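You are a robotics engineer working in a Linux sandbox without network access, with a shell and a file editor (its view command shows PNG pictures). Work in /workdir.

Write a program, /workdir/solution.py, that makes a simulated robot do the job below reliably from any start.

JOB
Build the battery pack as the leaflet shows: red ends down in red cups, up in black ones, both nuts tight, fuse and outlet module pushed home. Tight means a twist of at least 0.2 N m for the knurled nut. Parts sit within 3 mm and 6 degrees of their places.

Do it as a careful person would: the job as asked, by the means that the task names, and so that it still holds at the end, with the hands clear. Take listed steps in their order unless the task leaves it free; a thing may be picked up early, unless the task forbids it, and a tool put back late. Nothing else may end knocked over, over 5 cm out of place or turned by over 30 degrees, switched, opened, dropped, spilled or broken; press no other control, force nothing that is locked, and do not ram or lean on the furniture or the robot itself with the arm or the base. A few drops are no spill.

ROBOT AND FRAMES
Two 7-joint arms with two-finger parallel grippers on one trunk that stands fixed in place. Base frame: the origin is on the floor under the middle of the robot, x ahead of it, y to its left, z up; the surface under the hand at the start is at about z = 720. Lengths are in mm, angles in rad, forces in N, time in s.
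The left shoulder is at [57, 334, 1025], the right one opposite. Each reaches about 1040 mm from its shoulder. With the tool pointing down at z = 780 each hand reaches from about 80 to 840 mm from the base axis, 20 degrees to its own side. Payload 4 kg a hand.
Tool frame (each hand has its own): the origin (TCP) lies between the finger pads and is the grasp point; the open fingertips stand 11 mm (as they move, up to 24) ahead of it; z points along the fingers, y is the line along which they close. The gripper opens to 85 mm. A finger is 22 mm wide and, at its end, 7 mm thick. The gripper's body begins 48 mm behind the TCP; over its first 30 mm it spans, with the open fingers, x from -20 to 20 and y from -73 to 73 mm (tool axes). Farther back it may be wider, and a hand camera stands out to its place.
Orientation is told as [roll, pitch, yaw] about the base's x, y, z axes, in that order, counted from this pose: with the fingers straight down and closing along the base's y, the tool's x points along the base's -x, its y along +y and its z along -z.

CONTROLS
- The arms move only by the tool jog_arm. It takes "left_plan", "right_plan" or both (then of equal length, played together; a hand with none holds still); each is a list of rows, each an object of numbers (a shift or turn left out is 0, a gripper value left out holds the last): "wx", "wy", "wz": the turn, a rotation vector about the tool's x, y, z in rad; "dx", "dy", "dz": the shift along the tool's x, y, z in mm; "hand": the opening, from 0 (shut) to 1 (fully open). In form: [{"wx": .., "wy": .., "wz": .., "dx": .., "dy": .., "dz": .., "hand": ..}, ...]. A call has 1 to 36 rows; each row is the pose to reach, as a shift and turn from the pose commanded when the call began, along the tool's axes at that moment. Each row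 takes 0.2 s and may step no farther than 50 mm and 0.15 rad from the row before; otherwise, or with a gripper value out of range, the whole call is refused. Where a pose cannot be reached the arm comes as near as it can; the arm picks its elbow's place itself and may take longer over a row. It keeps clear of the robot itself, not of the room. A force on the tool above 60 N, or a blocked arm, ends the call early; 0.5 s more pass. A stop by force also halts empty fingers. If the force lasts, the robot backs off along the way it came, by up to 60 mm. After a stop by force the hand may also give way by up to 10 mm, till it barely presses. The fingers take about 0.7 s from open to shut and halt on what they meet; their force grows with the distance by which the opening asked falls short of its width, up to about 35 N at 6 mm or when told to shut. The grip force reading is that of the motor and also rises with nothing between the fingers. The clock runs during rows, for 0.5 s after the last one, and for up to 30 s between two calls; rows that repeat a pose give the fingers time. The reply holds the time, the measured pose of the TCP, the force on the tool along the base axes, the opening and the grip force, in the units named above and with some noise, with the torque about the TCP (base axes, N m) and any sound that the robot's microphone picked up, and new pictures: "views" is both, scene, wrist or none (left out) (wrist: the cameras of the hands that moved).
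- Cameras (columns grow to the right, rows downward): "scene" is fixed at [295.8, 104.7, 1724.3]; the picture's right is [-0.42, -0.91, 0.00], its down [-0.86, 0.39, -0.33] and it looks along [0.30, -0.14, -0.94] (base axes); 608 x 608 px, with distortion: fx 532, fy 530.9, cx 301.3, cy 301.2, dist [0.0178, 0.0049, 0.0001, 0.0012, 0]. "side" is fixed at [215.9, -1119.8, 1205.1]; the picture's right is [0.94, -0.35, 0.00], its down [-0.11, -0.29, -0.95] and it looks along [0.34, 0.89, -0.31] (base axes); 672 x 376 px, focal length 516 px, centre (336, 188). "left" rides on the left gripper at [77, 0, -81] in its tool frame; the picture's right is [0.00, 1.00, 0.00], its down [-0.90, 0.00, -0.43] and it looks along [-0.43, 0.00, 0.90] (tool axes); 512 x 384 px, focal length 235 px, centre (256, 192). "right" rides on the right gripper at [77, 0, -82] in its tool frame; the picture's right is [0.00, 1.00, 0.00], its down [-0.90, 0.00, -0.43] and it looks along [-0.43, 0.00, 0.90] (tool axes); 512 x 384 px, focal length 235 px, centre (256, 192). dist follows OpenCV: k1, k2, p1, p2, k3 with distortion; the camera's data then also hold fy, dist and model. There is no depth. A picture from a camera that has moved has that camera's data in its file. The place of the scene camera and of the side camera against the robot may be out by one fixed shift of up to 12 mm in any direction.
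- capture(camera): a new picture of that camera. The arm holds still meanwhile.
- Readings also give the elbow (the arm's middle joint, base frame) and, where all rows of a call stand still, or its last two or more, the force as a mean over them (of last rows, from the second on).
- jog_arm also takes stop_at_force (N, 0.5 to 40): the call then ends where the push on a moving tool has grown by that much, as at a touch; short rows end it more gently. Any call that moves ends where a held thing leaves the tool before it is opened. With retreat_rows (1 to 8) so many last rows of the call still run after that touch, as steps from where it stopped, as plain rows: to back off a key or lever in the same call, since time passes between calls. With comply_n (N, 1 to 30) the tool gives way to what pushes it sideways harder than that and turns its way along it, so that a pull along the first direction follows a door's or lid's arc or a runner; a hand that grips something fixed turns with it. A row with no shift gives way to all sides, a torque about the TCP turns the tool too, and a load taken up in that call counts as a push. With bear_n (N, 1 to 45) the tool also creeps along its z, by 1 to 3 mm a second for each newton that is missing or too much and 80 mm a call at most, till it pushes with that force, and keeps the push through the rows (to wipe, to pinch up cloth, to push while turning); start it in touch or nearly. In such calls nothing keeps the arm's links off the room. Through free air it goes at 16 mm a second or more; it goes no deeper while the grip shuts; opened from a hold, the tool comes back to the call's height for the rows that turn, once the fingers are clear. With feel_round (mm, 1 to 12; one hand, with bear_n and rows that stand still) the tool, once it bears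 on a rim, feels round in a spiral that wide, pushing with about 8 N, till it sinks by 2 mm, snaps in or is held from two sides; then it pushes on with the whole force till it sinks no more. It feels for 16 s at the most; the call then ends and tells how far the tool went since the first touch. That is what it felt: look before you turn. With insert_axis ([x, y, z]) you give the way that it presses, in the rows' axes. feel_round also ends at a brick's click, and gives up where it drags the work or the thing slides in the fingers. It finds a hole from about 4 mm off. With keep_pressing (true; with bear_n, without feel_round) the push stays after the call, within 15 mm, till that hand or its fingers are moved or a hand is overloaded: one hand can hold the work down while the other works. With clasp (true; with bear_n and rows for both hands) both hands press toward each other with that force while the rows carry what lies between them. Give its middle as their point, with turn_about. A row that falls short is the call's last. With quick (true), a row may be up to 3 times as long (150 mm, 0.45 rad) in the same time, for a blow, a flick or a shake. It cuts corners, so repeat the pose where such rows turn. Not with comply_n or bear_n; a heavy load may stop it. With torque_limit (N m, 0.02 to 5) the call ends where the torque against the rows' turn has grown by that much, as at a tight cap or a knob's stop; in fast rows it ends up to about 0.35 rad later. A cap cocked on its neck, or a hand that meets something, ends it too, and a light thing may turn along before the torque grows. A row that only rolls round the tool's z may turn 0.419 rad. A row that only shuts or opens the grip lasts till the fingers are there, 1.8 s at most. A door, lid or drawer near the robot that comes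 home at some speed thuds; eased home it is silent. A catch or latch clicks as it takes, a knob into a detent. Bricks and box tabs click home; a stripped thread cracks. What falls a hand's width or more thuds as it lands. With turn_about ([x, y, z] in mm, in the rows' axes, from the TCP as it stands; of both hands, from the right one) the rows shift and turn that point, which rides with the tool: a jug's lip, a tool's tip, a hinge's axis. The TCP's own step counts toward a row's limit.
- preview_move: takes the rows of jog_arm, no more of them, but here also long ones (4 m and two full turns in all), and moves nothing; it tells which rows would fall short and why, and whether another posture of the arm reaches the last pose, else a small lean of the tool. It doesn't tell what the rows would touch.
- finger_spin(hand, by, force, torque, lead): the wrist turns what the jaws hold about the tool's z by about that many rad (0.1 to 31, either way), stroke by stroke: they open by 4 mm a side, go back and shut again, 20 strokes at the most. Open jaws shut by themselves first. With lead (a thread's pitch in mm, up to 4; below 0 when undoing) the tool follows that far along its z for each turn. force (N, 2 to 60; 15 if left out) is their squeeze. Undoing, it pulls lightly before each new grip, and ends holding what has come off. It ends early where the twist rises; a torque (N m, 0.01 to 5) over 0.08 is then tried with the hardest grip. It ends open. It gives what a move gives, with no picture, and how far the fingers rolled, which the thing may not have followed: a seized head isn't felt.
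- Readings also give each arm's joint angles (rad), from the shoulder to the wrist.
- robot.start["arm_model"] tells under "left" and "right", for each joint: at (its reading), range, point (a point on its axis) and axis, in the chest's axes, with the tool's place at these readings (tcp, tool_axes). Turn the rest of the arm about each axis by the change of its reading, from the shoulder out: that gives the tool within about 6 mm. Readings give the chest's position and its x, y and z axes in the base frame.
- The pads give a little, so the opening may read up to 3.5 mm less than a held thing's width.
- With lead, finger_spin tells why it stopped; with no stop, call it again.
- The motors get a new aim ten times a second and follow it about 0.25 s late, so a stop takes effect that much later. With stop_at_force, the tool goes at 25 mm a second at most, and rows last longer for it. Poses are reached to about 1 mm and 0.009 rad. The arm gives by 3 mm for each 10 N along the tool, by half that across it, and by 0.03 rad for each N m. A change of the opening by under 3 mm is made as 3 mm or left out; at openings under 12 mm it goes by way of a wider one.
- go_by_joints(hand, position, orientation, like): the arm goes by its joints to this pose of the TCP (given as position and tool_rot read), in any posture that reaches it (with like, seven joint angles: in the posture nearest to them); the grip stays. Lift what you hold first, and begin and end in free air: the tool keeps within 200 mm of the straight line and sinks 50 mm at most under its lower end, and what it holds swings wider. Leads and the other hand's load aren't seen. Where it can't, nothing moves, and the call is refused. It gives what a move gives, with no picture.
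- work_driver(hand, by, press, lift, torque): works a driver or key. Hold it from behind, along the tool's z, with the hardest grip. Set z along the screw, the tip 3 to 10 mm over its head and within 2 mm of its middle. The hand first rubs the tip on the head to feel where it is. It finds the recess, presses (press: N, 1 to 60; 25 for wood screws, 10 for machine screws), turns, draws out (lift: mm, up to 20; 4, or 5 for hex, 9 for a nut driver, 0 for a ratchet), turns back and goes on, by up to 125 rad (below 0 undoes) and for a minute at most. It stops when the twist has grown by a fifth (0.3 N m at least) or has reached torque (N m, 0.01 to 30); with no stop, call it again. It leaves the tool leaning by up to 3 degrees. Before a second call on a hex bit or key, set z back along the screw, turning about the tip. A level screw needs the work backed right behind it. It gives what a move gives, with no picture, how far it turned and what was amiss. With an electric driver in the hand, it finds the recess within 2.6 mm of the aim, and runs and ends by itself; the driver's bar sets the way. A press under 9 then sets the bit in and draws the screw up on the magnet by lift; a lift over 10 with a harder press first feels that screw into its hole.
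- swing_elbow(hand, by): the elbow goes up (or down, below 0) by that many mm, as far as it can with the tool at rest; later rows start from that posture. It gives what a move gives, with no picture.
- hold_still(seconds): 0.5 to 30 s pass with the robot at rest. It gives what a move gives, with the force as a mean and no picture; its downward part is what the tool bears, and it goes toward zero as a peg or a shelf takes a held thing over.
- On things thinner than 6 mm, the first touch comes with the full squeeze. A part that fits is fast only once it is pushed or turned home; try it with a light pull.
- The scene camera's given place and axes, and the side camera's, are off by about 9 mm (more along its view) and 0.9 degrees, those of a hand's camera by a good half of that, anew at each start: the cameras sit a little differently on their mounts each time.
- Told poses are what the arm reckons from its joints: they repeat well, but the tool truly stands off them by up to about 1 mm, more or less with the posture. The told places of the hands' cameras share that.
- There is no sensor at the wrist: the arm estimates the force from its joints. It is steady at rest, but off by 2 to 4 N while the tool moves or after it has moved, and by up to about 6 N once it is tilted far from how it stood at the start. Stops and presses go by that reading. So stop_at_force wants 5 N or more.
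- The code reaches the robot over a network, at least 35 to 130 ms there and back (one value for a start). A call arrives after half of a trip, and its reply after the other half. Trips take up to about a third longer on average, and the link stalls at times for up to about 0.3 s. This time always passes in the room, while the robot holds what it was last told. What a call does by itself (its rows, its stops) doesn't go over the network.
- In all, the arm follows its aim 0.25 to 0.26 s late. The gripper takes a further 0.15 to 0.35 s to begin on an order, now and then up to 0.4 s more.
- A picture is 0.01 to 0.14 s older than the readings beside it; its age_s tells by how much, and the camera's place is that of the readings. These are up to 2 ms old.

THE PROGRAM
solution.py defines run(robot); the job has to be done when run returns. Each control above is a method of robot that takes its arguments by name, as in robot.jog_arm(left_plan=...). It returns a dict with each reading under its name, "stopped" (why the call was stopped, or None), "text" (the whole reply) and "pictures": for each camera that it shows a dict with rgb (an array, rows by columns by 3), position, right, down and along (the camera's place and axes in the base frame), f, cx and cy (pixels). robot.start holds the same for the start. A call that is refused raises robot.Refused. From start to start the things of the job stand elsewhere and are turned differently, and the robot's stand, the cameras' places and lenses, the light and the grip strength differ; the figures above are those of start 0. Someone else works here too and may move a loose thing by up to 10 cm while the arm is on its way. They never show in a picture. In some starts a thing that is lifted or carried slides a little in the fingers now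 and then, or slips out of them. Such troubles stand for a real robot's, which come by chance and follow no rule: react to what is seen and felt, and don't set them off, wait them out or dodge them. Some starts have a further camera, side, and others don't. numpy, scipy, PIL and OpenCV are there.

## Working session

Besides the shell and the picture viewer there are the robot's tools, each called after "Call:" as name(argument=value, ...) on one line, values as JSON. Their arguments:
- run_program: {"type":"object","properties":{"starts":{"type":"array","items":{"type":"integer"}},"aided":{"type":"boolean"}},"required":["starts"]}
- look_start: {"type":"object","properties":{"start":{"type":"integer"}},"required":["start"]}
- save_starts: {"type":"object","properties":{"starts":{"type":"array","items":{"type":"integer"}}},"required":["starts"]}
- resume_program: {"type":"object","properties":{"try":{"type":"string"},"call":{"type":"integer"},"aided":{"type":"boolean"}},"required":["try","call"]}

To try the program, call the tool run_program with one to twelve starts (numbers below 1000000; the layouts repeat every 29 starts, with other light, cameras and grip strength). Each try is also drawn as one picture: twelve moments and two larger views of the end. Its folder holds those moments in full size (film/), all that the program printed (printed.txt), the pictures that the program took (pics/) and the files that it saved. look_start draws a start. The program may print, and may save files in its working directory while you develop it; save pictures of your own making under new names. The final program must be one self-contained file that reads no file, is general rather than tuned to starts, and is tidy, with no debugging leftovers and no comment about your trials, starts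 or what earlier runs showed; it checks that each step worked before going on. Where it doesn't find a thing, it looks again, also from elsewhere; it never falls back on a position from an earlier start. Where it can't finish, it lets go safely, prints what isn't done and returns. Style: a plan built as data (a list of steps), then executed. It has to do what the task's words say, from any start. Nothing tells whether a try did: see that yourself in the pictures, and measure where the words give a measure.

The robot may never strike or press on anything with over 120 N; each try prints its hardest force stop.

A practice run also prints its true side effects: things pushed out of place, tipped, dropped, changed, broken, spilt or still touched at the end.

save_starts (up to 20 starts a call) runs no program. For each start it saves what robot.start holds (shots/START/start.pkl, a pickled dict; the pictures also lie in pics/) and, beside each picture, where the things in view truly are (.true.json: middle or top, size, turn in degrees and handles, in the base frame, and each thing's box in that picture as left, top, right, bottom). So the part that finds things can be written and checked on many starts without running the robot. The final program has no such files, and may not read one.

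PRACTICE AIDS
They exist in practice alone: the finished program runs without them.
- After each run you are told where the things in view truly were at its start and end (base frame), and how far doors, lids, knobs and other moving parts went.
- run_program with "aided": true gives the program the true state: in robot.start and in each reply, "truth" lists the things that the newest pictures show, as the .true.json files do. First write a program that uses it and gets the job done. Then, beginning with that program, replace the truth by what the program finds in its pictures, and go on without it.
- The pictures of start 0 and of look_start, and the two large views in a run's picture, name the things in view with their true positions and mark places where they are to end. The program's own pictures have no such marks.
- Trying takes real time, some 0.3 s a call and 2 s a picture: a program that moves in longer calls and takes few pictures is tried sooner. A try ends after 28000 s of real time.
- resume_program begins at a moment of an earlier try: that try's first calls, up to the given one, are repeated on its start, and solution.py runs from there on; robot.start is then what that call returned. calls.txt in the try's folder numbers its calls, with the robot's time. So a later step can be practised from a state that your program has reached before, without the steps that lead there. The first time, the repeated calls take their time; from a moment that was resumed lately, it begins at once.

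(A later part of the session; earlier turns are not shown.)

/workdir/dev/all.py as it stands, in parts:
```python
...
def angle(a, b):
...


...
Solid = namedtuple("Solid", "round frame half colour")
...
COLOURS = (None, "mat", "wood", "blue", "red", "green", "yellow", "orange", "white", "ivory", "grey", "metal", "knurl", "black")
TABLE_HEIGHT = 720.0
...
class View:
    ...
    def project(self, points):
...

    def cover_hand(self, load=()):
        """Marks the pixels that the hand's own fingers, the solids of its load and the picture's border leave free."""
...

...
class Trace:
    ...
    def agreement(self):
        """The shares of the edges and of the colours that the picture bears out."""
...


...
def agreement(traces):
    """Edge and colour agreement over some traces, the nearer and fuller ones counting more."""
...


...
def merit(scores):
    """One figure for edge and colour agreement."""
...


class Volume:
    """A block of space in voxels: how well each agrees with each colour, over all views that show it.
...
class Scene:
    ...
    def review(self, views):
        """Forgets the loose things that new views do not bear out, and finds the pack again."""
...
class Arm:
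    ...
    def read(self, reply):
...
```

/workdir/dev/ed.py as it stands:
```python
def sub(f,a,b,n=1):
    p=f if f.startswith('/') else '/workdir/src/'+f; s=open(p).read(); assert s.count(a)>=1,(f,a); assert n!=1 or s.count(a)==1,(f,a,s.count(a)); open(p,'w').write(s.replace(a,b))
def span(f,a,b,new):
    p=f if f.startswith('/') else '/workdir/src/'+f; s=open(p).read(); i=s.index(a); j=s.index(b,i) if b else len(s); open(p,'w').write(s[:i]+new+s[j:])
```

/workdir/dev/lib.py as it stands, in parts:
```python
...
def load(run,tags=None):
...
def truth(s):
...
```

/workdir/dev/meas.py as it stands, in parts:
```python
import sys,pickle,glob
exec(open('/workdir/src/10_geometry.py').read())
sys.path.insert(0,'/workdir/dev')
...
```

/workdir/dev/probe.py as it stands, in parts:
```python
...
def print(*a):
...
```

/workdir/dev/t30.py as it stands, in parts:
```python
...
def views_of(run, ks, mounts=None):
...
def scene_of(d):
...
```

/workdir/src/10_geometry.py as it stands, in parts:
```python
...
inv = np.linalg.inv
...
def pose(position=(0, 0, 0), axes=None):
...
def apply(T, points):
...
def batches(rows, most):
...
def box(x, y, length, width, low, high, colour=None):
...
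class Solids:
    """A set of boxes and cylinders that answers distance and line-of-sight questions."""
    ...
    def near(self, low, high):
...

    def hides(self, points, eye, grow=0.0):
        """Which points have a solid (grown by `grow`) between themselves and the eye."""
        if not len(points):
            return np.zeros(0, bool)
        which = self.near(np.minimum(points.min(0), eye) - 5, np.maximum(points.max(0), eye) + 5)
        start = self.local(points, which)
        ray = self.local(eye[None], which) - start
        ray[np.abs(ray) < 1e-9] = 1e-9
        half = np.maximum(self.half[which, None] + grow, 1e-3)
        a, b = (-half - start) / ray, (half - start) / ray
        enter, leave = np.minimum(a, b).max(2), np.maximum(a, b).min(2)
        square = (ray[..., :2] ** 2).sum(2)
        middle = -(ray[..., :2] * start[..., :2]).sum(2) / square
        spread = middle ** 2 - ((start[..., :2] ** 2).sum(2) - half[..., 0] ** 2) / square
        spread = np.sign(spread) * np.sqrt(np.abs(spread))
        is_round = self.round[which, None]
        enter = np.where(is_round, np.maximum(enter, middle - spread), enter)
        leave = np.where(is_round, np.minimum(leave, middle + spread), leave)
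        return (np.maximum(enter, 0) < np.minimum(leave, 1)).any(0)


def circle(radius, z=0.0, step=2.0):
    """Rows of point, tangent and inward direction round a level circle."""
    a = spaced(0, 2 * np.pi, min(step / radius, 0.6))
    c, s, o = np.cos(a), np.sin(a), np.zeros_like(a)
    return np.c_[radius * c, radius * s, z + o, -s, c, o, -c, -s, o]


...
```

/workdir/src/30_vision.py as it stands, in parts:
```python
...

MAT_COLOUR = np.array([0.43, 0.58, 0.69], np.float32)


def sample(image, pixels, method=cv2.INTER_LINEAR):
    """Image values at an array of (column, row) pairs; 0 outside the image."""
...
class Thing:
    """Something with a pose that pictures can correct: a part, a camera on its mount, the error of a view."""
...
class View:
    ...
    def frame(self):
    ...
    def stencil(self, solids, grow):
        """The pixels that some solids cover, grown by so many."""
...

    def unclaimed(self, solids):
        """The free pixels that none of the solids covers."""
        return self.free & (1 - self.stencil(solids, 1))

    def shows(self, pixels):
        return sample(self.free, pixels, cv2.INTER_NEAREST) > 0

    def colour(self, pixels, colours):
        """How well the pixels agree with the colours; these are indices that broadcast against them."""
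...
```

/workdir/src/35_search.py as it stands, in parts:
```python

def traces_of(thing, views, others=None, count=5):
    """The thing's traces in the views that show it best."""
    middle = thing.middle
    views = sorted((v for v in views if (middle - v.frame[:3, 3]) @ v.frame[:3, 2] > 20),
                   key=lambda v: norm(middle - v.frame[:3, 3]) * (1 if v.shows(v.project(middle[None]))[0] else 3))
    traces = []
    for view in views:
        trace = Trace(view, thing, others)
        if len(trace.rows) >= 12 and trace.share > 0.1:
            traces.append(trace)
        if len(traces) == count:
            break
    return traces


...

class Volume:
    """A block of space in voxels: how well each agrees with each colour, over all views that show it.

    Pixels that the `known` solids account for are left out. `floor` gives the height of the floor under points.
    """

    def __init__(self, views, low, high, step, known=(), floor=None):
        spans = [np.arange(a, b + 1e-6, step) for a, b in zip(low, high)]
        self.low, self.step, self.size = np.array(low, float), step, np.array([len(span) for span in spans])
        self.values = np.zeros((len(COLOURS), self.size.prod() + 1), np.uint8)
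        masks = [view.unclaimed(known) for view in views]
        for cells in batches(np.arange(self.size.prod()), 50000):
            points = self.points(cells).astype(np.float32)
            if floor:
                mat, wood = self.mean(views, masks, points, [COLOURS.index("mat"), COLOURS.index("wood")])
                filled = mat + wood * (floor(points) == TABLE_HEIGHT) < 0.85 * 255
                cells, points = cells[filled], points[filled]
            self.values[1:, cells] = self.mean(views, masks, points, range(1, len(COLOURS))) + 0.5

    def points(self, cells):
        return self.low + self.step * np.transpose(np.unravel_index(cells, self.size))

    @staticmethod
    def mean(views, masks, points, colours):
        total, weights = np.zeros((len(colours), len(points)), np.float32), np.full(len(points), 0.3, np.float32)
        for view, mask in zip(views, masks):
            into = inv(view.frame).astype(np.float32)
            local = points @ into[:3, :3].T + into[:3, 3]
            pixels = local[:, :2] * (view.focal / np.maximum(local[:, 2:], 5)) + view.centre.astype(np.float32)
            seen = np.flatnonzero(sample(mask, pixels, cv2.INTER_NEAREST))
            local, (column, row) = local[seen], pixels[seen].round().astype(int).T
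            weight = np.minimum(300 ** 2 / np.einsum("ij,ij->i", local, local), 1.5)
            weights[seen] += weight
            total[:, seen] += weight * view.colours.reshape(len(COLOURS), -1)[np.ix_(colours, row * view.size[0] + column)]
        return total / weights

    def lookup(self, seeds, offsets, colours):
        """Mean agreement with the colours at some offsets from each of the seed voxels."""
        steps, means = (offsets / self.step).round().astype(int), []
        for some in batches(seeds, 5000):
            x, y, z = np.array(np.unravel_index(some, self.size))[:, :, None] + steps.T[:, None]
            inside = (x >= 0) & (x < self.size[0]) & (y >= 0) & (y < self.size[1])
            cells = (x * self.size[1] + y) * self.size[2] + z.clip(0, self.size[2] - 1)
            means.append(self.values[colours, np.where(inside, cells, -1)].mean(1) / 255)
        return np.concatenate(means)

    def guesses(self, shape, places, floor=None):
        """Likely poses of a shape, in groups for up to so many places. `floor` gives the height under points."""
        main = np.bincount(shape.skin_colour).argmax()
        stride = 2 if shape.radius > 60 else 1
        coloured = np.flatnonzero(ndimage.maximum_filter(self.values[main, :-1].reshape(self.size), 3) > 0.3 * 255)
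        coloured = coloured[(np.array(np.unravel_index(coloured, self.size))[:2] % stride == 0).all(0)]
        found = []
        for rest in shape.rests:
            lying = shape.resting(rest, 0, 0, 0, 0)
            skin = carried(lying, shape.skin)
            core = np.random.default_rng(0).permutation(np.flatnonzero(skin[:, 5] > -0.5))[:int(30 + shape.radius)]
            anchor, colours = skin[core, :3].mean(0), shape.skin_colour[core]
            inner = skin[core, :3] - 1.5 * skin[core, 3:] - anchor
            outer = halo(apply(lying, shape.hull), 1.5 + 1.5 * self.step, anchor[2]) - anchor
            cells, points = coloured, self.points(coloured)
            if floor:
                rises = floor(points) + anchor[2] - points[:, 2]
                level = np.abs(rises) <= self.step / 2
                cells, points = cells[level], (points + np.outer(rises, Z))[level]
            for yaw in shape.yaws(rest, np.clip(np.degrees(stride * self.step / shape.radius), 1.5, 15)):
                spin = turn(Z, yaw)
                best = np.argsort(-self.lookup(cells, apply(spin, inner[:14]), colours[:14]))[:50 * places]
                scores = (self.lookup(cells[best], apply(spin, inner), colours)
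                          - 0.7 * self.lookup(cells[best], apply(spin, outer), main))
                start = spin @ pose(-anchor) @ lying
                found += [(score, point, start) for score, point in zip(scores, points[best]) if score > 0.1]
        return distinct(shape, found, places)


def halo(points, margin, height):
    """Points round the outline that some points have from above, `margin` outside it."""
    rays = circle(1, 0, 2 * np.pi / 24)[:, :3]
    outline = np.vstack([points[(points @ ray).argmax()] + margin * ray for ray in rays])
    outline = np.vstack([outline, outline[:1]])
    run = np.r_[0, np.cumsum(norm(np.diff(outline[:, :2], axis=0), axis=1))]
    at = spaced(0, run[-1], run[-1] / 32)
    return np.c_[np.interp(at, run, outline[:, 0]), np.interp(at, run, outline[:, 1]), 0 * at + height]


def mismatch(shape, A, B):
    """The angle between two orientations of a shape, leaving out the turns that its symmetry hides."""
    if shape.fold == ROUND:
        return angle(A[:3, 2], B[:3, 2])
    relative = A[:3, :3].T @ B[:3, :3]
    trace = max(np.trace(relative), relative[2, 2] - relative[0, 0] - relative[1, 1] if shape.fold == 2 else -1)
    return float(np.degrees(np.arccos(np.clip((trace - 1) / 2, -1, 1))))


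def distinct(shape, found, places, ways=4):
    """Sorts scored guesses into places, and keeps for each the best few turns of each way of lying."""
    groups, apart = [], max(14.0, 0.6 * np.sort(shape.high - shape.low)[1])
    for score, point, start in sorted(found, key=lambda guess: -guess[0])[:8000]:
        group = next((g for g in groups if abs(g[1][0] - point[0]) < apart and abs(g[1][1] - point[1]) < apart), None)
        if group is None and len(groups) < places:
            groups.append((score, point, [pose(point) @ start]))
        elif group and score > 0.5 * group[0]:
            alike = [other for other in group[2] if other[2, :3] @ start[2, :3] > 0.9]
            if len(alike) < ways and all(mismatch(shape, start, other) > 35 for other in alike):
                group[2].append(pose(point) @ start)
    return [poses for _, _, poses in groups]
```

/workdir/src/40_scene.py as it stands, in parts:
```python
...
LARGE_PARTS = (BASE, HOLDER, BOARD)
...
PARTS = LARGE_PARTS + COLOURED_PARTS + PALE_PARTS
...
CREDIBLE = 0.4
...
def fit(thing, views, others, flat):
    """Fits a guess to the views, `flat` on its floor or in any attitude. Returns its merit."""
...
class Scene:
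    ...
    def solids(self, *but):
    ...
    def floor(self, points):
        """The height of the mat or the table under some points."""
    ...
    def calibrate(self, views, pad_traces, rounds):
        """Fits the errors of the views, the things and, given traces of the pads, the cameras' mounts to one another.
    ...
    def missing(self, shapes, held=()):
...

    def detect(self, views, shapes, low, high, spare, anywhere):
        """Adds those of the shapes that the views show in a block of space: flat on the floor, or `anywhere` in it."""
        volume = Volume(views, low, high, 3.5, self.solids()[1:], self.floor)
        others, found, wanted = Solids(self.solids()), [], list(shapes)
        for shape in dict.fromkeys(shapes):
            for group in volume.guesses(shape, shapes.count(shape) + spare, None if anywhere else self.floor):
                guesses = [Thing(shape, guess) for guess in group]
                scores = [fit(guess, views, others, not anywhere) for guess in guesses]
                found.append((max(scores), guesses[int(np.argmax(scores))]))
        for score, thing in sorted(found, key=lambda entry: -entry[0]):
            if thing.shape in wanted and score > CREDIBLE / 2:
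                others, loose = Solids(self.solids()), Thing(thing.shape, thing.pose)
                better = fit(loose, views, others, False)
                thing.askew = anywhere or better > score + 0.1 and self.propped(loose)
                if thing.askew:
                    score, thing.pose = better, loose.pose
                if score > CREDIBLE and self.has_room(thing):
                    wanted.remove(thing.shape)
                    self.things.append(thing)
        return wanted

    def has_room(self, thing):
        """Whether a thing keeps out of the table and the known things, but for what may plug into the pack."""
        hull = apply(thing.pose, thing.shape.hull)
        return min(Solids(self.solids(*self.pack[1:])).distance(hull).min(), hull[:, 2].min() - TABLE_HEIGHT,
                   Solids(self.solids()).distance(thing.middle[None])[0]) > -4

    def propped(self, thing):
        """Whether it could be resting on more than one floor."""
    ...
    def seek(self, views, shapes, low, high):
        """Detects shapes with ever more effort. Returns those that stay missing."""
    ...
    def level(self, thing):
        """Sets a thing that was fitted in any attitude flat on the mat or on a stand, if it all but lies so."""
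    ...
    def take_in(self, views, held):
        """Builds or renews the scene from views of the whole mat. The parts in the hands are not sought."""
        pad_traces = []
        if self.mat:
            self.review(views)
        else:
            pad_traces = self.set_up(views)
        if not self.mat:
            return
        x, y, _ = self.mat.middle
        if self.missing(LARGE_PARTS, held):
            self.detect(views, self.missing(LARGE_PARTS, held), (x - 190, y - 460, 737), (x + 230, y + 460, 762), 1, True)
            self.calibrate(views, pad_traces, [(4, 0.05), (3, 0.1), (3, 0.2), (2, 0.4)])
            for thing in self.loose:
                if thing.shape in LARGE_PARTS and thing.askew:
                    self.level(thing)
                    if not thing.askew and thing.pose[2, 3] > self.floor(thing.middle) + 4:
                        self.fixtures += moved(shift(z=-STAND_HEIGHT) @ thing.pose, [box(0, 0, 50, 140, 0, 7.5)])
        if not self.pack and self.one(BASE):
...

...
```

View /workdir/v/m.jpg

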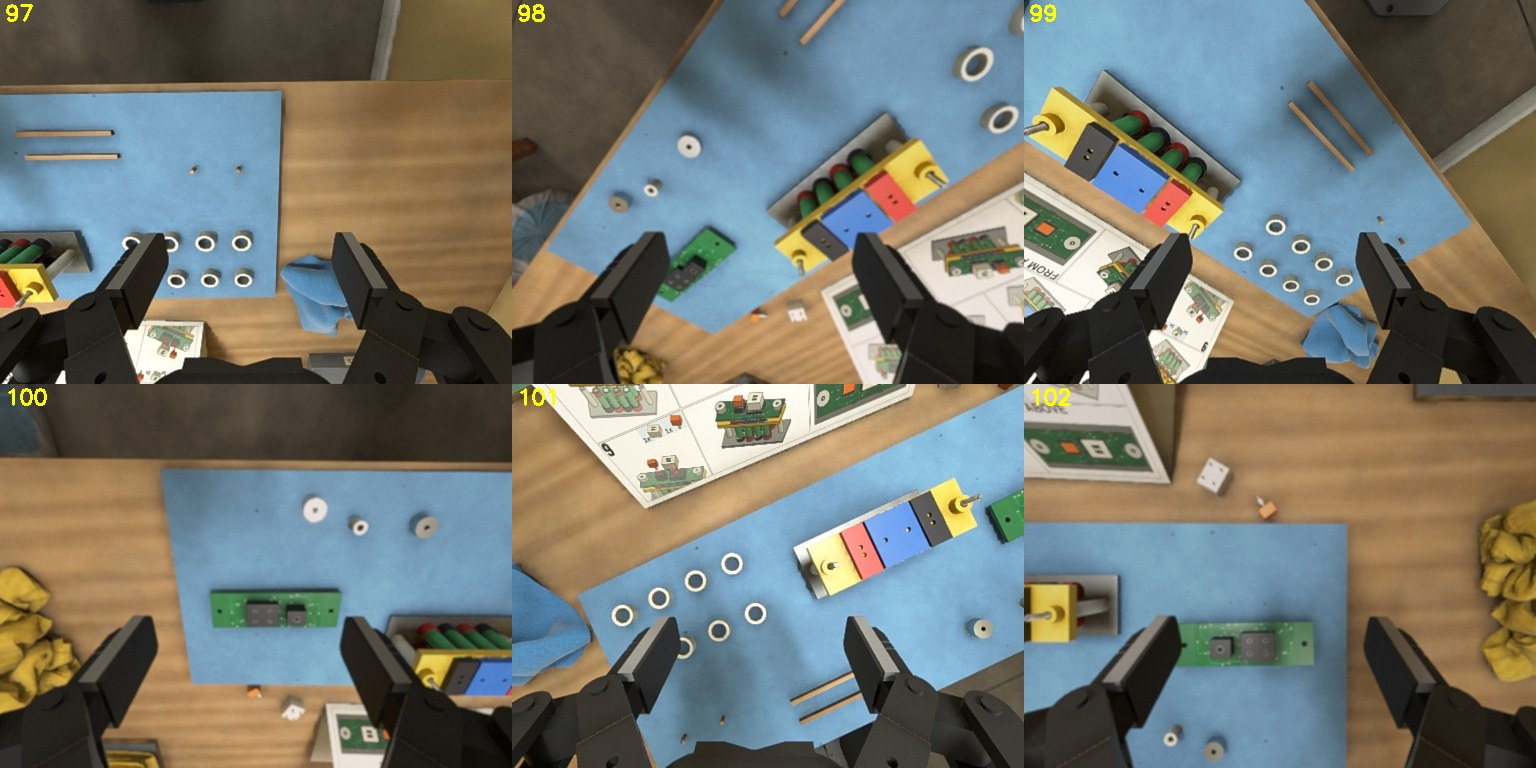

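```bash
cd /workdir/dev; cat > e50.py <<'E'
from ed import *
# ray casting
span('10_geometry.py','    def hides(self, points, eye','def circle(','''    def cover(self, points, eye, grow=0.0):
        """At what share of the way from each point to the eye its ray leaves the last solid (grown by `grow`); 0 for none."""
        if not len(points):
            return np.zeros(0)
        which = self.near(np.minimum(points.min(0), eye) - 5, np.maximum(points.max(0), eye) + 5)
        start = self.local(points, which)
        ray = self.local(eye[None], which) - start
        ray[np.abs(ray) < 1e-9] = 1e-9
        half = np.maximum(self.half[which, None] + grow, 1e-3)
        a, b = (-half - start) / ray, (half - start) / ray
        enter, leave = np.minimum(a, b).max(2), np.maximum(a, b).min(2)
        square = (ray[..., :2] ** 2).sum(2)
        middle = -(ray[..., :2] * start[..., :2]).sum(2) / square
        spread = middle ** 2 - ((start[..., :2] ** 2).sum(2) - half[..., 0] ** 2) / square
        spread = np.sign(spread) * np.sqrt(np.abs(spread))
        is_round = self.round[which, None]
        enter = np.where(is_round, np.maximum(enter, middle - spread), enter)
        leave = np.minimum(np.where(is_round, np.minimum(leave, middle + spread), leave), 1)
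        return np.where(enter < leave, leave, 0).max(0, initial=0)

    def hides(self, points, eye, grow=0.0):
        return self.cover(points, eye, grow) > 0


''')
span('30_vision.py','    def unclaimed(self','    def shows(','''    def backdrop(self, solids):
        """For each pixel: how deep the view is free of some known solids, and how well they account for its colour."""
        depth, explained = np.float32(FAR) * self.free, np.zeros(self.free.shape, np.float32)
        for solid in solids:
            row, column = np.nonzero(self.stencil([solid], 2) & self.free)
            ends = apply(self.frame, FAR * np.c_[(np.c_[column, row] - self.centre) / self.focal, np.ones(len(row))])
            met = FAR * (1 - Solids([solid]).cover(ends, self.frame[:3, 3], 1))
            agrees = self.colours[COLOURS.index(solid.colour) * self.size[1] + row, column] / 255 if solid.colour else 1
            explained[row, column] = np.maximum(explained[row, column], agrees * (met < FAR))
            depth[row, column] = np.minimum(depth[row, column], met)
        return depth, explained

''')
sub('30_vision.py','MAT_COLOUR = np.array([0.43, 0.58, 0.69], np.float32)\n','MAT_COLOUR = np.array([0.43, 0.58, 0.69], np.float32)\nFAR = 1500.0\n')
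span('35_search.py','class Volume:','    def lookup(','''class Volume:
    """A block of space in voxels: how well each agrees with each colour, over all views that show it.

    Pixels that the `known` solids account for count less. `floor` gives the height of the floor under points.
    """

    def __init__(self, views, low, high, step, known=(), floor=None):
        spans = [np.arange(a, b + 1e-6, step) for a, b in zip(low, high)]
        self.low, self.step, self.size = np.array(low, float), step, np.array([len(span) for span in spans])
        self.values = np.zeros((len(COLOURS), self.size.prod() + 1), np.uint8)
        backdrops = [view.backdrop(known) for view in views]
        for cells in batches(np.arange(self.size.prod()), 50000):
            points = self.points(cells).astype(np.float32)
            if floor:
                mat, wood = self.mean(views, backdrops, points, [COLOURS.index("mat"), COLOURS.index("wood")])
                filled = mat + wood * (floor(points) == TABLE_HEIGHT) < 0.85 * 255
                cells, points = cells[filled], points[filled]
            self.values[1:, cells] = self.mean(views, backdrops, points, range(1, len(COLOURS))) + 0.5

    def points(self, cells):
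        return self.low + self.step * np.transpose(np.unravel_index(cells, self.size))

    @staticmethod
    def mean(views, backdrops, points, colours):
        total, weights = np.zeros((len(colours), len(points)), np.float32), np.full(len(points), 0.3, np.float32)
        for view, (depth, explained) in zip(views, backdrops):
            into = inv(view.frame).astype(np.float32)
            local = points @ into[:3, :3].T + into[:3, 3]
            pixels = local[:, :2] * (view.focal / np.maximum(local[:, 2:], 5)) + view.centre.astype(np.float32)
            seen = np.flatnonzero(sample(depth, pixels, cv2.INTER_NEAREST) > np.abs(local[:, 2]))
            local, (column, row) = local[seen], pixels[seen].round().astype(int).T
            weight, old = np.minimum(300 ** 2 / np.einsum("ij,ij->i", local, local), 1.5), explained[row, column]
            weights[seen] += weight * (1 - 0.6 * old)
            agrees = view.colours.reshape(len(COLOURS), -1)[np.ix_(colours, row * view.size[0] + column)]
            total[:, seen] += weight * (1 - 0.9 * old) * agrees
        return total / weights

''')
sub('35_search.py','''        return distinct(shape, found, places)

''','''        return distinct(shape, found, places)

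    def tumbled(self, shape, places):
        """Likely poses of a shape in any attitude, in groups as before: the best of many at random, each made better."""
        rng, main = np.random.default_rng(0), np.bincount(shape.skin_colour).argmax()
        seeds = np.flatnonzero(self.values[main] > 0.45 * 255)
        if not len(seeds):
            return []
        some = rng.permutation(len(shape.skin))[:64]
        points, normals, colours = shape.skin[some, :3] - shape.middle, shape.skin[some, 3:], shape.skin_colour[some]

        def at(places, colour):
            cells = ((places - self.low) / self.step).round().astype(int)
            inside = ((cells >= 0) & (cells < self.size)).all(-1)
            return self.values[colour, np.where(inside, cells @ [self.size[1:].prod(), self.size[2], 1], -1)] / 255

        def scores(middles, axes):
            skin, outward = (np.einsum("nij,mj->nmi", axes, rows, optimize=True) for rows in (points, normals))
            skin += middles[:, None]
            upper, sideways = outward[..., 2] > -0.5, np.abs(outward[..., 2]) < 0.7
            inner = (at(skin - 1.5 * outward, colours) * upper).sum(1) / (upper.sum(1) + 1)
            return inner - 0.7 * (at(skin + (1.5 + 1.5 * self.step) * outward, main) * sideways).sum(1) / (sideways.sum(1) + 1)

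        rests = np.array(shape.rests)[rng.integers(len(shape.rests), size=TUMBLES), :3, :3]
        spins = Rotation.from_rotvec(np.outer(rng.uniform(0, 2 * np.pi, TUMBLES), Z)).as_matrix()
        tips = Rotation.from_rotvec(rng.normal(size=(TUMBLES, 3)) * rng.uniform(0, 0.7, (TUMBLES, 1))).as_matrix()
        axes, anchors = tips @ spins @ rests, rng.choice((points - 1.5 * normals)[colours == main], TUMBLES)
        middles = self.points(rng.choice(seeds, TUMBLES)) - np.einsum("nij,nj->ni", axes, anchors)
        best = np.argsort(-np.concatenate([scores(middles[i], axes[i]) for i in batches(np.arange(TUMBLES), 5000)]))
        kinds = np.c_[middles[best] // max(12, shape.radius / 3), (2 * axes[best, 2]).round()]
        best = best[np.sort(np.unique(kinds, axis=0, return_index=True)[1])[:300]]
        middles, axes, rated = middles[best], axes[best], np.zeros(len(best))
        for scale in np.geomspace(6, 1, 120):
            shifts, turns = scale * rng.normal(size=(2, len(best), 3)) * (rng.random((2, len(best), 1)) < 0.7)
            trials = middles + shifts, Rotation.from_rotvec(turns / shape.radius).as_matrix() @ axes
            new = scores(*trials)
            better = new > rated
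            middles[better], axes[better], rated[better] = trials[0][better], trials[1][better], new[better]
        found = [(score, middle, pose(axes=attitude) @ pose(-shape.middle)) for score, middle, attitude in zip(rated, middles, axes)]
        return [group[:6] for group in distinct(shape, found, places)]

''')
sub('35_search.py','\n\ndef traces_of(','\n\nTUMBLES = 40000\n\n\ndef traces_of(')
sub('40_scene.py','[box(0, 0, 50, 140, 0, 7.5)]','[box(0, 0, 50, 140, 0, 7.5, "wood")]')
span('40_scene.py','    def detect(self','    def has_room(','''    def detect(self, views, shapes, volume, guess, enough=CREDIBLE):
        """Adds those of the shapes that the views bear out well enough. Returns the others.

        For a shape and a count of places, `guess` gives groups of poses, each with whether it lies flat on the floor.
        """
        others, found, wanted = Solids(self.solids()), [], list(shapes)
        for shape in dict.fromkeys(shapes):
            for group, flat in guess(volume, shape, shapes.count(shape)):
                guesses = [Thing(shape, place) for place in group]
                scores = [fit(thing, views, others, flat) for thing in guesses]
                found.append((max(scores), flat, guesses[int(np.argmax(scores))]))
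        for score, flat, thing in sorted(found, key=lambda entry: -entry[0] - 0.1 * entry[1]):
            if thing.shape in wanted and score > CREDIBLE / 2:
                others, loose = Solids(self.solids()), Thing(thing.shape, thing.pose)
                better = fit(loose, views, others, False)
                thing.askew = not flat or better > score + 0.1 and self.propped(loose)
                if thing.askew:
                    score, thing.pose = better, loose.pose
                if score > enough and self.has_room(thing):
                    wanted.remove(thing.shape)
                    self.things.append(thing)
        return wanted

''')
E
echo
```

```text
(no output)
```

```bash
cd /workdir/dev; python - <<'E'
s=open('e50.py').read()
s=s[:s.index("span('40_scene.py','    def detect(self'")]
s+='''
span('40_scene.py','    def detect(self','    def has_room(',\'\'\'    def detect(self, views, shapes, guesses, enough):
        """Adds those of the shapes that the views bear out well enough, and returns the others.

        Each guess is a shape, some poses for it at one place, and whether they lie flat on the floor.
        """
        others, found, wanted = Solids(self.solids()), [], list(shapes)
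        for shape, group, flat in guesses:
            things = [Thing(shape, place) for place in group]
            scores = [fit(thing, views, others, flat) for thing in things]
            found.append((max(scores), flat, things[int(np.argmax(scores))]))
        for score, flat, thing in sorted(found, key=lambda entry: -entry[0] - 0.1 * entry[1]):
            if thing.shape in wanted and score > CREDIBLE / 2:
                others, loose = Solids(self.solids()), Thing(thing.shape, thing.pose)
                better = fit(loose, views, others, False)
                thing.askew = not flat or better > score + 0.1 and self.propped(loose)
                if thing.askew:
                    score, thing.pose = better, loose.pose
                if score > enough and self.has_room(thing) and (flat or thing.shape in LARGE_PARTS or self.propped(thing)):
                    wanted.remove(thing.shape)
                    self.things.append(thing)
        return wanted

\'\'\')
span('40_scene.py','    def seek(self','    def level(',\'\'\'    def seek(self, views, shapes):
        """Looks for shapes as they would lie flat near the mat; then for those still missing farther, higher and askew."""
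        x, y, _ = self.mat.middle
        for spare, enough, wide, top in ((2, SURE, 480, 779), (8, CREDIBLE, 620, 880)):
            if not shapes:
                break
            volume, guesses = Volume(views, (x - 182, y - wide, 723), (x + 270, y + wide, top), 3.5, self.solids()[1:], self.floor), []
            for shape in dict.fromkeys(shapes):
                places, flat = shapes.count(shape) + spare, shape not in LARGE_PARTS
                if flat or enough == SURE:
                    guesses += [(shape, group, flat) for group in volume.guesses(shape, places, self.floor if flat else None)]
                if enough < SURE:
                    guesses += [(shape, group, False) for group in volume.tumbled(shape, places)]
            shapes = self.detect(views, shapes, guesses, enough)

\'\'\')
span('40_scene.py','        x, y, _ = self.mat.middle\\n        if self.missing(LARGE','            self.calibrate(views, pad_traces, [(4, 0.05)',\'\'\'        if self.missing(LARGE_PARTS, held):
            self.seek(views, self.missing(LARGE_PARTS, held))
\'\'\')
sub('40_scene.py','self.seek(views, self.missing(shapes, held), (x - 182, y - 470, 723), (x + 270, y + 480, 779))','self.seek(views, self.missing(shapes, held))')
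sub('40_scene.py','CREDIBLE = 0.4','CREDIBLE, SURE = 0.4, 0.5')
'''
open('e50.py','w').write(s)
E
python e50.py; cat > t38.py <<'E'
from t30 import *
run,k0=sys.argv[1],int(sys.argv[2]); n=int(sys.argv[3]) if len(sys.argv)>3 else 12
V=views_of(run,range(k0,k0+n)); S=scene_of(V[0].state)
S.fixtures=[f._replace(colour='wood') if abs(f.half[2]-3.75)<.01 else f for f in S.fixtures]
for v in V: v.cover_hand()
import lib
_fit=lib.fit
def fit(thing,views,others,flat):
    p=thing.middle; z=thing.pose[:3,2]; m=_fit(thing,views,others,flat)
    if thing.shape.name in sys.argv[4:] and m>.25: print('fit',thing.shape.name,flat,p.round(),z.round(2),'->',thing.middle.round(1),thing.pose[:3,2].round(2),'%.2f'%m, 'all %.2f'%merit(agreement(traces_of(thing,views,others,12))),len(traces_of(thing,views,others,12)))
    return m
lib.fit=fit
for cls,name in ((Volume,'__init__'),(Volume,'guesses'),(Volume,'tumbled'),(Scene,'detect'),(Scene,'review')):
    def w(old,name):
        def f(*a,**k):
            t=time.process_time(); r=old(*a,**k); print('  ',name,'%.1fs'%(time.process_time()-t)); return r
        return f
    setattr(cls,name,w(getattr(cls,name),name))
t=time.process_time(); S.take_in(V,[]); print('cpu %.0f'%(time.process_time()-t),[s.name for s in S.missing(PARTS)],[(t.shape.name,t.middle.round(),t.pose[:3,2].round(2)) for t in S.loose])
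E
python t38.py 015_start59 97 12 board; python t38.py 015_start50 183 12 nut
```

```text
   review 1.9s
   __init__ 2.2s
   guesses 0.2s
fit board False [ 667. -350.  754.] [0. 0. 1.] -> [ 669.  -353.2  751.3] [-0.01  0.    1.  ] 0.43 all 0.43 7
fit board False [ 667. -342.  754.] [0. 0. 1.] -> [ 669.1 -353.3  751. ] [-0.  0.  1.] 0.68 all 0.66 7
fit board False [ 667. -399.  751.] [0. 0. 1.] -> [ 669.6 -389.7  750.5] [-0.02 -0.01  1.  ] 0.30 all 0.30 6
fit board False [ 669. -353.  751.] [-0.  0.  1.] -> [ 669.1 -353.3  751. ] [-0.  0.  1.] 0.68 all 0.66 7
   detect 1.5s
cpu 8 [] [('fuse', array([ 854., -378.,  728.]), array([-0.82, -0.57,  0.  ])), ('nut', array([ 550., -180.,  740.]), array([0., 0., 1.])), ('nut', array([ 531., -314.,  740.]), array([-0., -0.,  1.])), ('outlet', array([ 891., -311.,  735.]), array([ 0.,  0., -1.])), ('board', array([ 669., -353.,  752.]), array([0., 0., 1.]))]
   review 2.0s
   __init__ 2.3s
   guesses 0.3s
fit nut True [ 487. -418.  733.] [-1.    0.09  0.  ] -> [ 487.5 -420.9  733. ] [-1.  0.  0.] 0.38 all 0.38 3
fit nut True [ 484. -419.  733.] [ 1.   -0.09  0.  ] -> [ 484.5 -416.8  733. ] [ 1. -0.  0.] 0.38 all 0.38 3
fit nut True [ 913. -286.  733.] [-0.09 -1.    0.  ] -> [ 902.8 -277.1  733. ] [ 0.12 -0.99  0.  ] 0.55 all 0.52 5
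fit nut True [ 904. -288.  733.] [0.09 1.   0.  ] -> [ 903.1 -280.8  733. ] [-0.01  1.    0.  ] 0.58 all 0.59 5
fit nut True [ 921. -294.  733.] [-0.71 -0.71  0.  ] -> [ 911.7 -281.5  733. ] [-0.77 -0.63  0.  ] 0.44 all 0.44 5
fit nut True [ 918. -294.  733.] [0.71 0.71 0.  ] -> [ 902.6 -283.6  733. ] [0.38 0.92 0.  ] 0.51 all 0.51 5
fit nut True [ 919. -283.  728.] [ 0.  0. -1.] -> [ 910.  -269.7  727.5] [ 0. -0. -1.] 0.72 all 0.59 3
fit nut True [ 487. -362.  733.] [-1.    0.09  0.  ] -> [ 487.5 -358.7  733. ] [-1.    0.01  0.  ] 0.34 all 0.34 3
fit nut True [ 484. -352.  733.] [ 0.97 -0.26  0.  ] -> [ 484.5 -364.   733. ] [ 1.   -0.01  0.  ] 0.34 all 0.34 3
fit nut False [ 910. -270.  728.] [ 0. -0. -1.] -> [ 898.2 -274.4  736.4] [ 0.06  0.16 -0.98] 0.47 all 0.47 5
fit nut False [ 487. -421.  733.] [-1.  0.  0.] -> [ 487.5 -409.8  731.4] [-1.   -0.    0.01] 0.37 all 0.37 3
fit nut False [ 488. -359.  733.] [-1.    0.01  0.  ] -> [ 487.5 -362.9  741.9] [-1.    0.01  0.  ] 0.34 all 0.34 3
   detect 1.0s
   __init__ 4.1s
   guesses 0.8s
   tumbled 1.2s
fit nut True [ 487. -418.  733.] [-1.    0.09  0.  ] -> [ 487.5 -420.9  733. ] [-1.  0.  0.] 0.38 all 0.38 3
fit nut True [ 484. -419.  733.] [ 1.   -0.09  0.  ] -> [ 484.5 -416.8  733. ] [ 1. -0.  0.] 0.38 all 0.38 3
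fit nut True [ 913. -286.  733.] [-0.09 -1.    0.  ] -> [ 902.8 -277.1  733. ] [ 0.12 -0.99  0.  ] 0.55 all 0.52 5
fit nut True [ 904. -288.  733.] [0.09 1.   0.  ] -> [ 903.1 -280.8  733. ] [-0.01  1.    0.  ] 0.58 all 0.59 5
fit nut True [ 921. -294.  733.] [-0.71 -0.71  0.  ] -> [ 911.7 -281.5  733. ] [-0.77 -0.63  0.  ] 0.44 all 0.44 5
fit nut True [ 918. -294.  733.] [0.71 0.71 0.  ] -> [ 902.6 -283.6  733. ] [0.38 0.92 0.  ] 0.51 all 0.51 5
fit nut True [ 919. -296.  728.] [0. 0. 1.] -> [ 915.5 -283.6  727.5] [0. 0. 1.] 0.32 all 0.33 5
fit nut True [ 487. -362.  733.] [-1.    0.09  0.  ] -> [ 487.5 -358.7  733. ] [-1.    0.01  0.  ] 0.34 all 0.34 3
fit nut True [ 484. -345.  733.] [ 1.   -0.09  0.  ] -> [ 484.6 -356.6  733. ] [ 1.   -0.01  0.  ] 0.34 all 0.34 3
fit nut True [ 487. -396.  733.] [-1.   -0.09  0.  ] -> [ 487.5 -410.   733. ] [-1. -0.  0.] 0.35 all 0.35 3
fit nut True [ 484. -398.  733.] [ 1.   -0.09  0.  ] -> [ 484.5 -410.2  733. ] [1. 0. 0.] 0.34 all 0.34 3
fit nut True [ 487. -435.  733.] [-1.   -0.09  0.  ] -> [ 487.5 -421.3  733. ] [-1.  0.  0.] 0.39 all 0.39 3
fit nut True [ 484. -433.  733.] [ 1.   -0.09  0.  ] -> [ 484.5 -421.4  733. ] [ 1. -0.  0.] 0.38 all 0.38 3
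fit nut True [ 487. -137.  733.] [-1.   -0.09  0.  ] -> [ 488.  -132.9  733. ] [-1.  0.  0.] 0.29 all 0.28 5
fit nut True [ 487. -243.  733.] [-1.    0.09  0.  ] -> [ 487.8 -249.7  733. ] [-1.  0.  0.] 0.29 all 0.29 4
fit nut True [ 484. -240.  733.] [ 1.   -0.09  0.  ] -> [ 484.9 -234.9  733. ] [ 1.   -0.01  0.  ] 0.28 all 0.28 4
fit nut True [ 487. -344.  733.] [-1.    0.09  0.  ] -> [ 487.5 -355.1  733. ] [-1.    0.01  0.  ] 0.33 all 0.33 4
fit nut True [ 484. -342.  733.] [ 1.   -0.09  0.  ] -> [ 484.6 -354.3  733. ] [ 1.   -0.01  0.  ] 0.32 all 0.31 4
fit nut False [ 487. -370.  747.] [-1.    0.01  0.02] -> [ 485.2 -361.6  744.6] [-1.    0.02 -0.07] 0.33 all 0.33 3
fit nut False [ 483. -361.  744.] [ 1.    0.02 -0.05] -> [ 484.5 -361.8  743.7] [ 1.   -0.01 -0.  ] 0.36 all 0.36 3
fit nut False [ 483. -356.  739.] [0.98 0.17 0.04] -> [ 483.7 -364.4  734.3] [ 0.99  0.   -0.11] 0.27 all 0.27 3
fit nut False [ 484. -377.  748.] [ 1.    0.02 -0.08] -> [ 484.5 -363.4  742.4] [ 1.   -0.01 -0.  ] 0.34 all 0.36 3
fit nut False [ 901. -285.  731.] [-0.04 -0.99  0.1 ] -> [ 903.1 -279.6  733.9] [-0.15 -0.98  0.14] 0.54 all 0.53 5
fit nut False [ 902. -284.  732.] [-0.13 -0.99 -0.11] -> [ 903.8 -277.3  731.5] [ 0.28 -0.94 -0.18] 0.66 all 0.64 5
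fit nut False [ 900. -284.  740.] [-0.19 -0.98 -0.01] -> [ 909.1 -277.2  739.8] [ 0.28 -0.94 -0.18] 0.68 all 0.65 5
fit nut False [ 909. -294.  727.] [ 0.15  0.83 -0.53] -> [ 903.6 -283.5  732.3] [ 0.1   0.98 -0.16] 0.54 all 0.53 5
fit nut False [ 901. -281.  778.] [ 0.62  0.75 -0.25] -> [ 913.  -279.6  770.1] [ 0.33  0.93 -0.15] 0.52 all 0.53 5
fit nut False [ 486. -349.  748.] [-1.   -0.07  0.03] -> [ 485.4 -362.6  743.5] [-0.99  0.05 -0.09] 0.31 all 0.31 3
fit nut False [ 485. -351.  767.] [-0.99  0.13  0.11] -> [ 487.6 -355.2  761.2] [-1.  0. -0.] 0.35 all 0.35 3
fit nut False [ 919. -287.  744.] [ 0.08 -0.99 -0.11] -> [ 918.2 -273.8  736.8] [ 0.3  -0.94 -0.19] 0.87 all 0.73 3
fit nut False [ 918. -287.  740.] [-0.16 -0.98 -0.09] -> [ 908.5 -277.1  738.2] [ 0.28 -0.94 -0.18] 0.65 all 0.62 5
fit nut False [ 919. -289.  733.] [-0.3   0.78  0.55] -> [ 907.1 -277.4  739.4] [-0.26  0.82  0.51] 0.65 all 0.64 5
fit nut False [ 921. -289.  729.] [-0.38  0.88  0.29] -> [ 914.4 -274.9  731.9] [-0.33  0.9   0.29] 0.63 all 0.58 5
fit nut False [ 921. -289.  740.] [-0.21  0.89  0.4 ] -> [ 916.4 -274.5  738.1] [-0.36  0.9   0.23] 0.69 all 0.63 5
fit nut False [ 484. -138.  738.] [ 0.97  0.2  -0.15] -> [ 484.  -132.4  736. ] [ 0.99  0.01 -0.12] 0.30 all 0.29 5
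fit nut False [ 488. -137.  733.] [-0.98 -0.06  0.19] -> [ 488.  -133.   733.2] [-1.  0.  0.] 0.29 all 0.28 5
fit nut False [ 486. -127.  733.] [-0.99  0.04 -0.12] -> [ 486.3 -133.1  730.3] [-1.    0.    0.07] 0.28 all 0.27 5
fit nut False [922. 370. 852.] [0.71 0.39 0.58] -> [929.5 365.  846.9] [ 0.81 -0.    0.58] 0.56 all 0.62 1
fit nut False [911. 374. 865.] [ 0.84 -0.07  0.53] -> [917.9 378.5 863. ] [0.82 0.   0.58] 0.64 all 0.63 1
fit nut False [917. 379. 864.] [-0.81  0.2  -0.56] -> [922.9 380.4 861.4] [-0.81 -0.   -0.58] 0.81 all 0.81 1
fit nut False [921. 377. 851.] [-0.29  0.65 -0.7 ] -> [932.6 385.4 855.8] [-0.58  0.35 -0.74] 0.57 all 0.54 1
fit nut False [ 703. -618.  841.] [ 0.99 -0.15 -0.07] -> [ 699.4 -627.4  841.3] [ 0.97 -0.23 -0.01] 0.58 all 0.53 1
fit nut False [ 701. -626.  833.] [ 0.93 -0.32  0.2 ] -> [ 701.3 -624.3  832.3] [ 0.97 -0.21  0.11] 0.38 all 0.39 1
fit nut False [ 698. -621.  840.] [-0.18  0.36  0.92] -> [ 694.9 -629.   836.4] [-0.02  0.64  0.77] 0.35 all 0.33 1
fit nut False [490.  59. 868.] [-0.23 -0.63 -0.74] -> [495.1  64.6 864.6] [ 0.03 -0.85 -0.53] 0.26 all 0.26 2
fit nut False [490.  60. 865.] [0.21 0.82 0.54] -> [495.   65.1 861.8] [0.   0.76 0.65] 0.43 all 0.44 2
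fit nut False [489.  60. 867.] [-0.29 -0.79 -0.53] -> [493.8  65.5 865.9] [ 0.   -0.75 -0.66] 0.42 all 0.46 2
fit nut False [486. -48. 728.] [-1.    0.07  0.06] -> [482.8 -45.  724.1] [-0.95  0.    0.31] 0.37 all 0.39 7
fit nut False [487. -37. 738.] [ 0.83 -0.53 -0.19] -> [478.4 -41.5 728.4] [ 0.84 -0.01 -0.54] 0.32 all 0.27 6
fit nut False [487. -43. 749.] [-0.95 -0.28 -0.09] -> [486.9 -40.2 744.3] [-0.98 -0.08  0.17] 0.28 all 0.30 5
fit nut False [ 918. -274.  737.] [ 0.3  -0.94 -0.19] -> [ 903.7 -277.2  731.9] [ 0.29 -0.94 -0.19] 0.63 all 0.59 5
fit nut False [923. 380. 861.] [-0.81 -0.   -0.58] -> [924.  382.3 859.8] [-0.81 -0.   -0.58] 0.83 all 0.83 1
fit nut False [ 909. -277.  740.] [ 0.28 -0.94 -0.18] -> [ 909.  -277.2  739.4] [ 0.28 -0.94 -0.18] 0.68 all 0.65 5
fit nut False [ 903. -281.  733.] [-0.01  1.    0.  ] -> [ 904.6 -280.1  731. ] [-0.28  0.94  0.17] 0.65 all 0.64 5
fit nut False [ 699. -627.  841.] [ 0.97 -0.23 -0.01] -> [ 699.7 -628.9  838. ] [ 0.97 -0.2  -0.1 ] 0.44 all 0.44 1
fit nut False [ 487. -421.  733.] [-1.  0.  0.] -> [ 487.5 -410.7  731.4] [-1.   -0.    0.01] 0.37 all 0.38 3
fit nut False [ 487. -421.  733.] [-1.  0.  0.] -> [ 487.5 -409.8  731.4] [-1.   -0.    0.01] 0.37 all 0.37 3
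fit nut False [ 488. -410.  733.] [-1. -0.  0.] -> [ 487.5 -416.1  731.7] [-1.   -0.    0.01] 0.38 all 0.38 3
fit nut False [ 485. -357.  733.] [ 1.   -0.01  0.  ] -> [ 484.5 -360.5  728.8] [ 1.   -0.01 -0.  ] 0.34 all 0.33 3
fit nut False [495.  65. 862.] [0.   0.76 0.65] -> [495.   66.6 860. ] [-0.    0.75  0.66] 0.44 all 0.45 2
   detect 5.9s
cpu 19 [] [('fuse', array([ 567., -287.,  740.]), array([0.23, 0.97, 0.  ])), ('outlet', array([ 592., -407.,  747.]), array([-0.,  0.,  1.])), ('nut', array([495.,  68., 858.]), array([-0.01,  0.75,  0.66]))]
```

```bash
cd /workdir/dev; cat > t40.py <<'E'
from t30 import *
run,k0=sys.argv[1],int(sys.argv[2]); pt=np.array(eval(sys.argv[3]),float); col=sys.argv[4]; R=int(sys.argv[5]) if len(sys.argv)>5 else 45
V=views_of(run,range(k0,k0+12)); S=scene_of(V[0].state); S.review(V)
tiles=[]
for v in V:
    u=v.project(pt[None])[0].round().astype(int)
    if not v.shows(u[None].astype(float))[0]: continue
    d,e=v.backdrop(S.solids()[1:]); c=v.colours.reshape(len(COLOURS),*d.shape)[COLOURS.index(col)]
    row=[]
    for im in (v.rgb,np.dstack([c]*3),np.dstack([np.uint8(255*e)]*3)):
        im=cv2.copyMakeBorder(im,R,R,R,R,0)[u[1]:u[1]+2*R,u[0]:u[0]+2*R]; row.append(cv2.resize(im,(190,190),interpolation=cv2.INTER_CUBIC))
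    cv2.putText(row[0],str(v.k),(3,14),0,.5,(255,255,0),1); tiles.append(np.vstack(row))
cv2.imwrite('/workdir/v/m.jpg',np.hstack(tiles[:8])[...,::-1],[1,90])
E
python t40.py 015_start50 183 "(722,-150,835)" knurl; cp ../v/m.jpg ../v/m1.jpg;  python t40.py 015_start50 183 "(905,-280,735)" knurl; python - <<'E'
import cv2,numpy as np
a,b=cv2.imread('/workdir/v/m1.jpg'),cv2.imread('/workdir/v/m.jpg'); w=max(a.shape[1],b.shape[1])
cv2.imwrite('/workdir/v/m.jpg',np.vstack([cv2.copyMakeBorder(x,0,0,0,w-x.shape[1],0) for x in (a,b)]))
E
```

```text
(no output)
```

View /workdir/v/m.jpg

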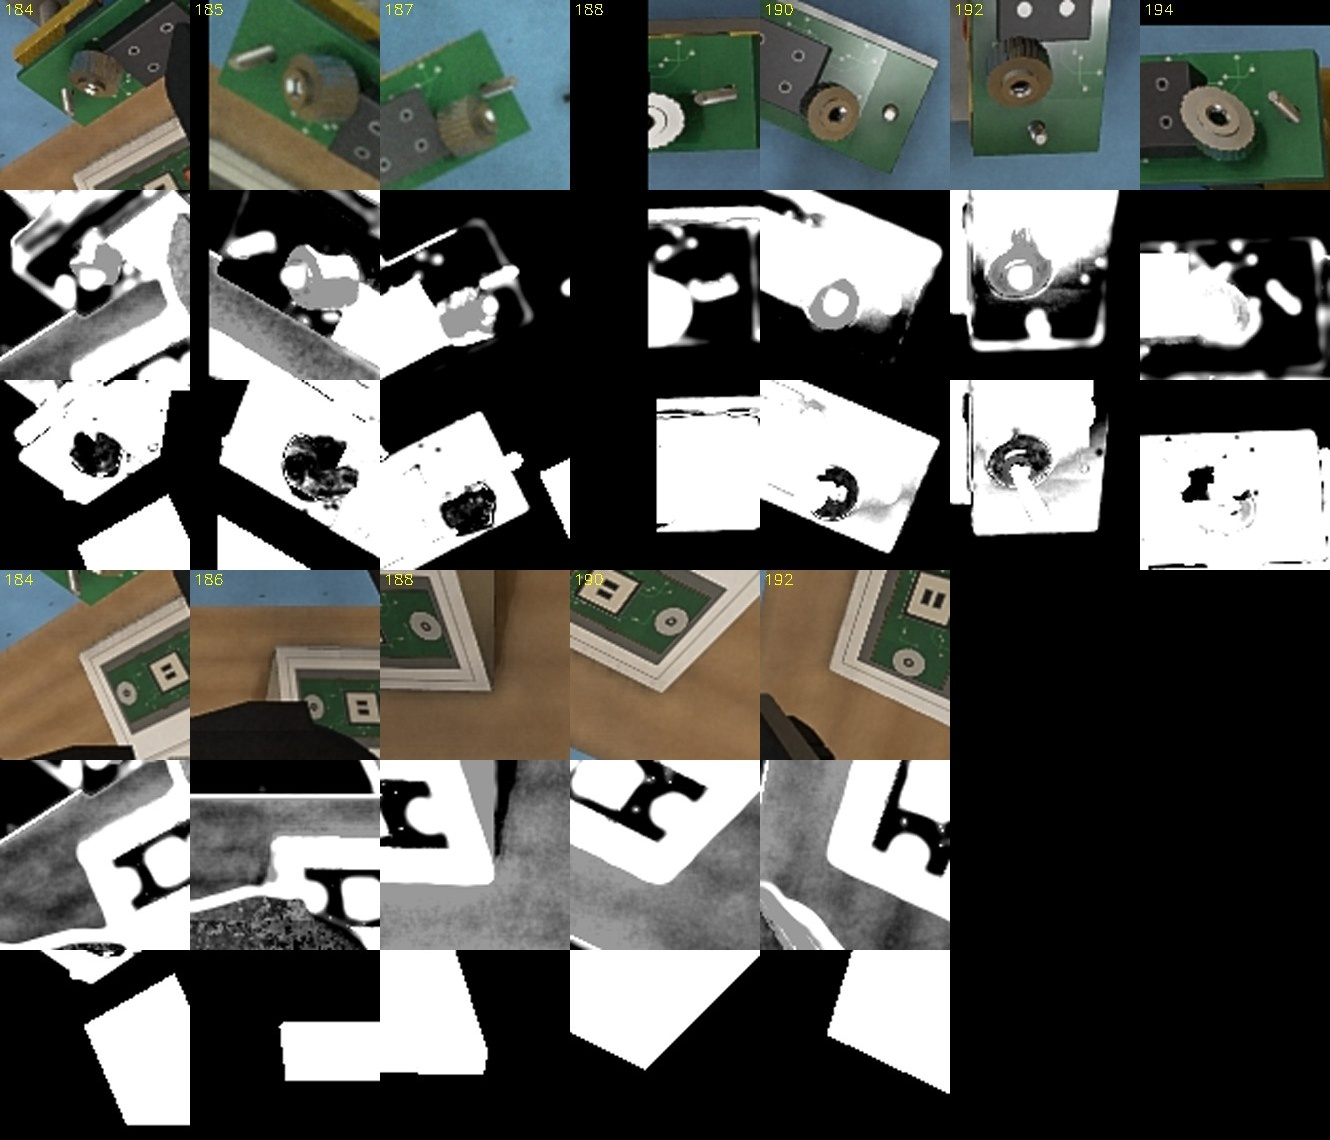

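```bash
cd /workdir/dev; cat > t41.py <<'E'
from t33 import *
import os
for r in sorted(glob.glob('/workdir/runs/01[35]_*')):
    s=int(r.split('start')[1]); st=None
    with open(r+'/views.pkl','rb') as h:
        for i in range(13): e=pickle.load(h)
    st=e['state']; F=[Solid(*f) for f in st['fixtures']]; f=[x for x in F if abs(x.half[1]-212)<1][0]
    T=[t for t in truth(s%29) if 'leaflet' in t['name']] if os.path.exists('/workdir/shots/%d'%(s%29)) else []
    foot=apply(f.frame,[-10,0,-6]); mid=apply(f.frame,[-10,0,142.5])
    print(s,'foot',foot.round(1),'mid',mid.round(1),'tilt %.1f yaw %.1f'%(angle(f.frame[:3,2],Z),np.degrees(np.arctan2(-f.frame[0,1],f.frame[1,1]))),'mat',st['mat'][:2,3].round(1),[(t['centre'],t.get('turn'),t.get('size')) for t in T])
E
python t41.py
```

```text
Traceback (most recent call last):
  File "/workdir/dev/t41.py", line 6, in <module>
    for i in range(13): e=pickle.load(h)
                          ~~~~~~~~~~~^^^
EOFError: Ran out of input
```

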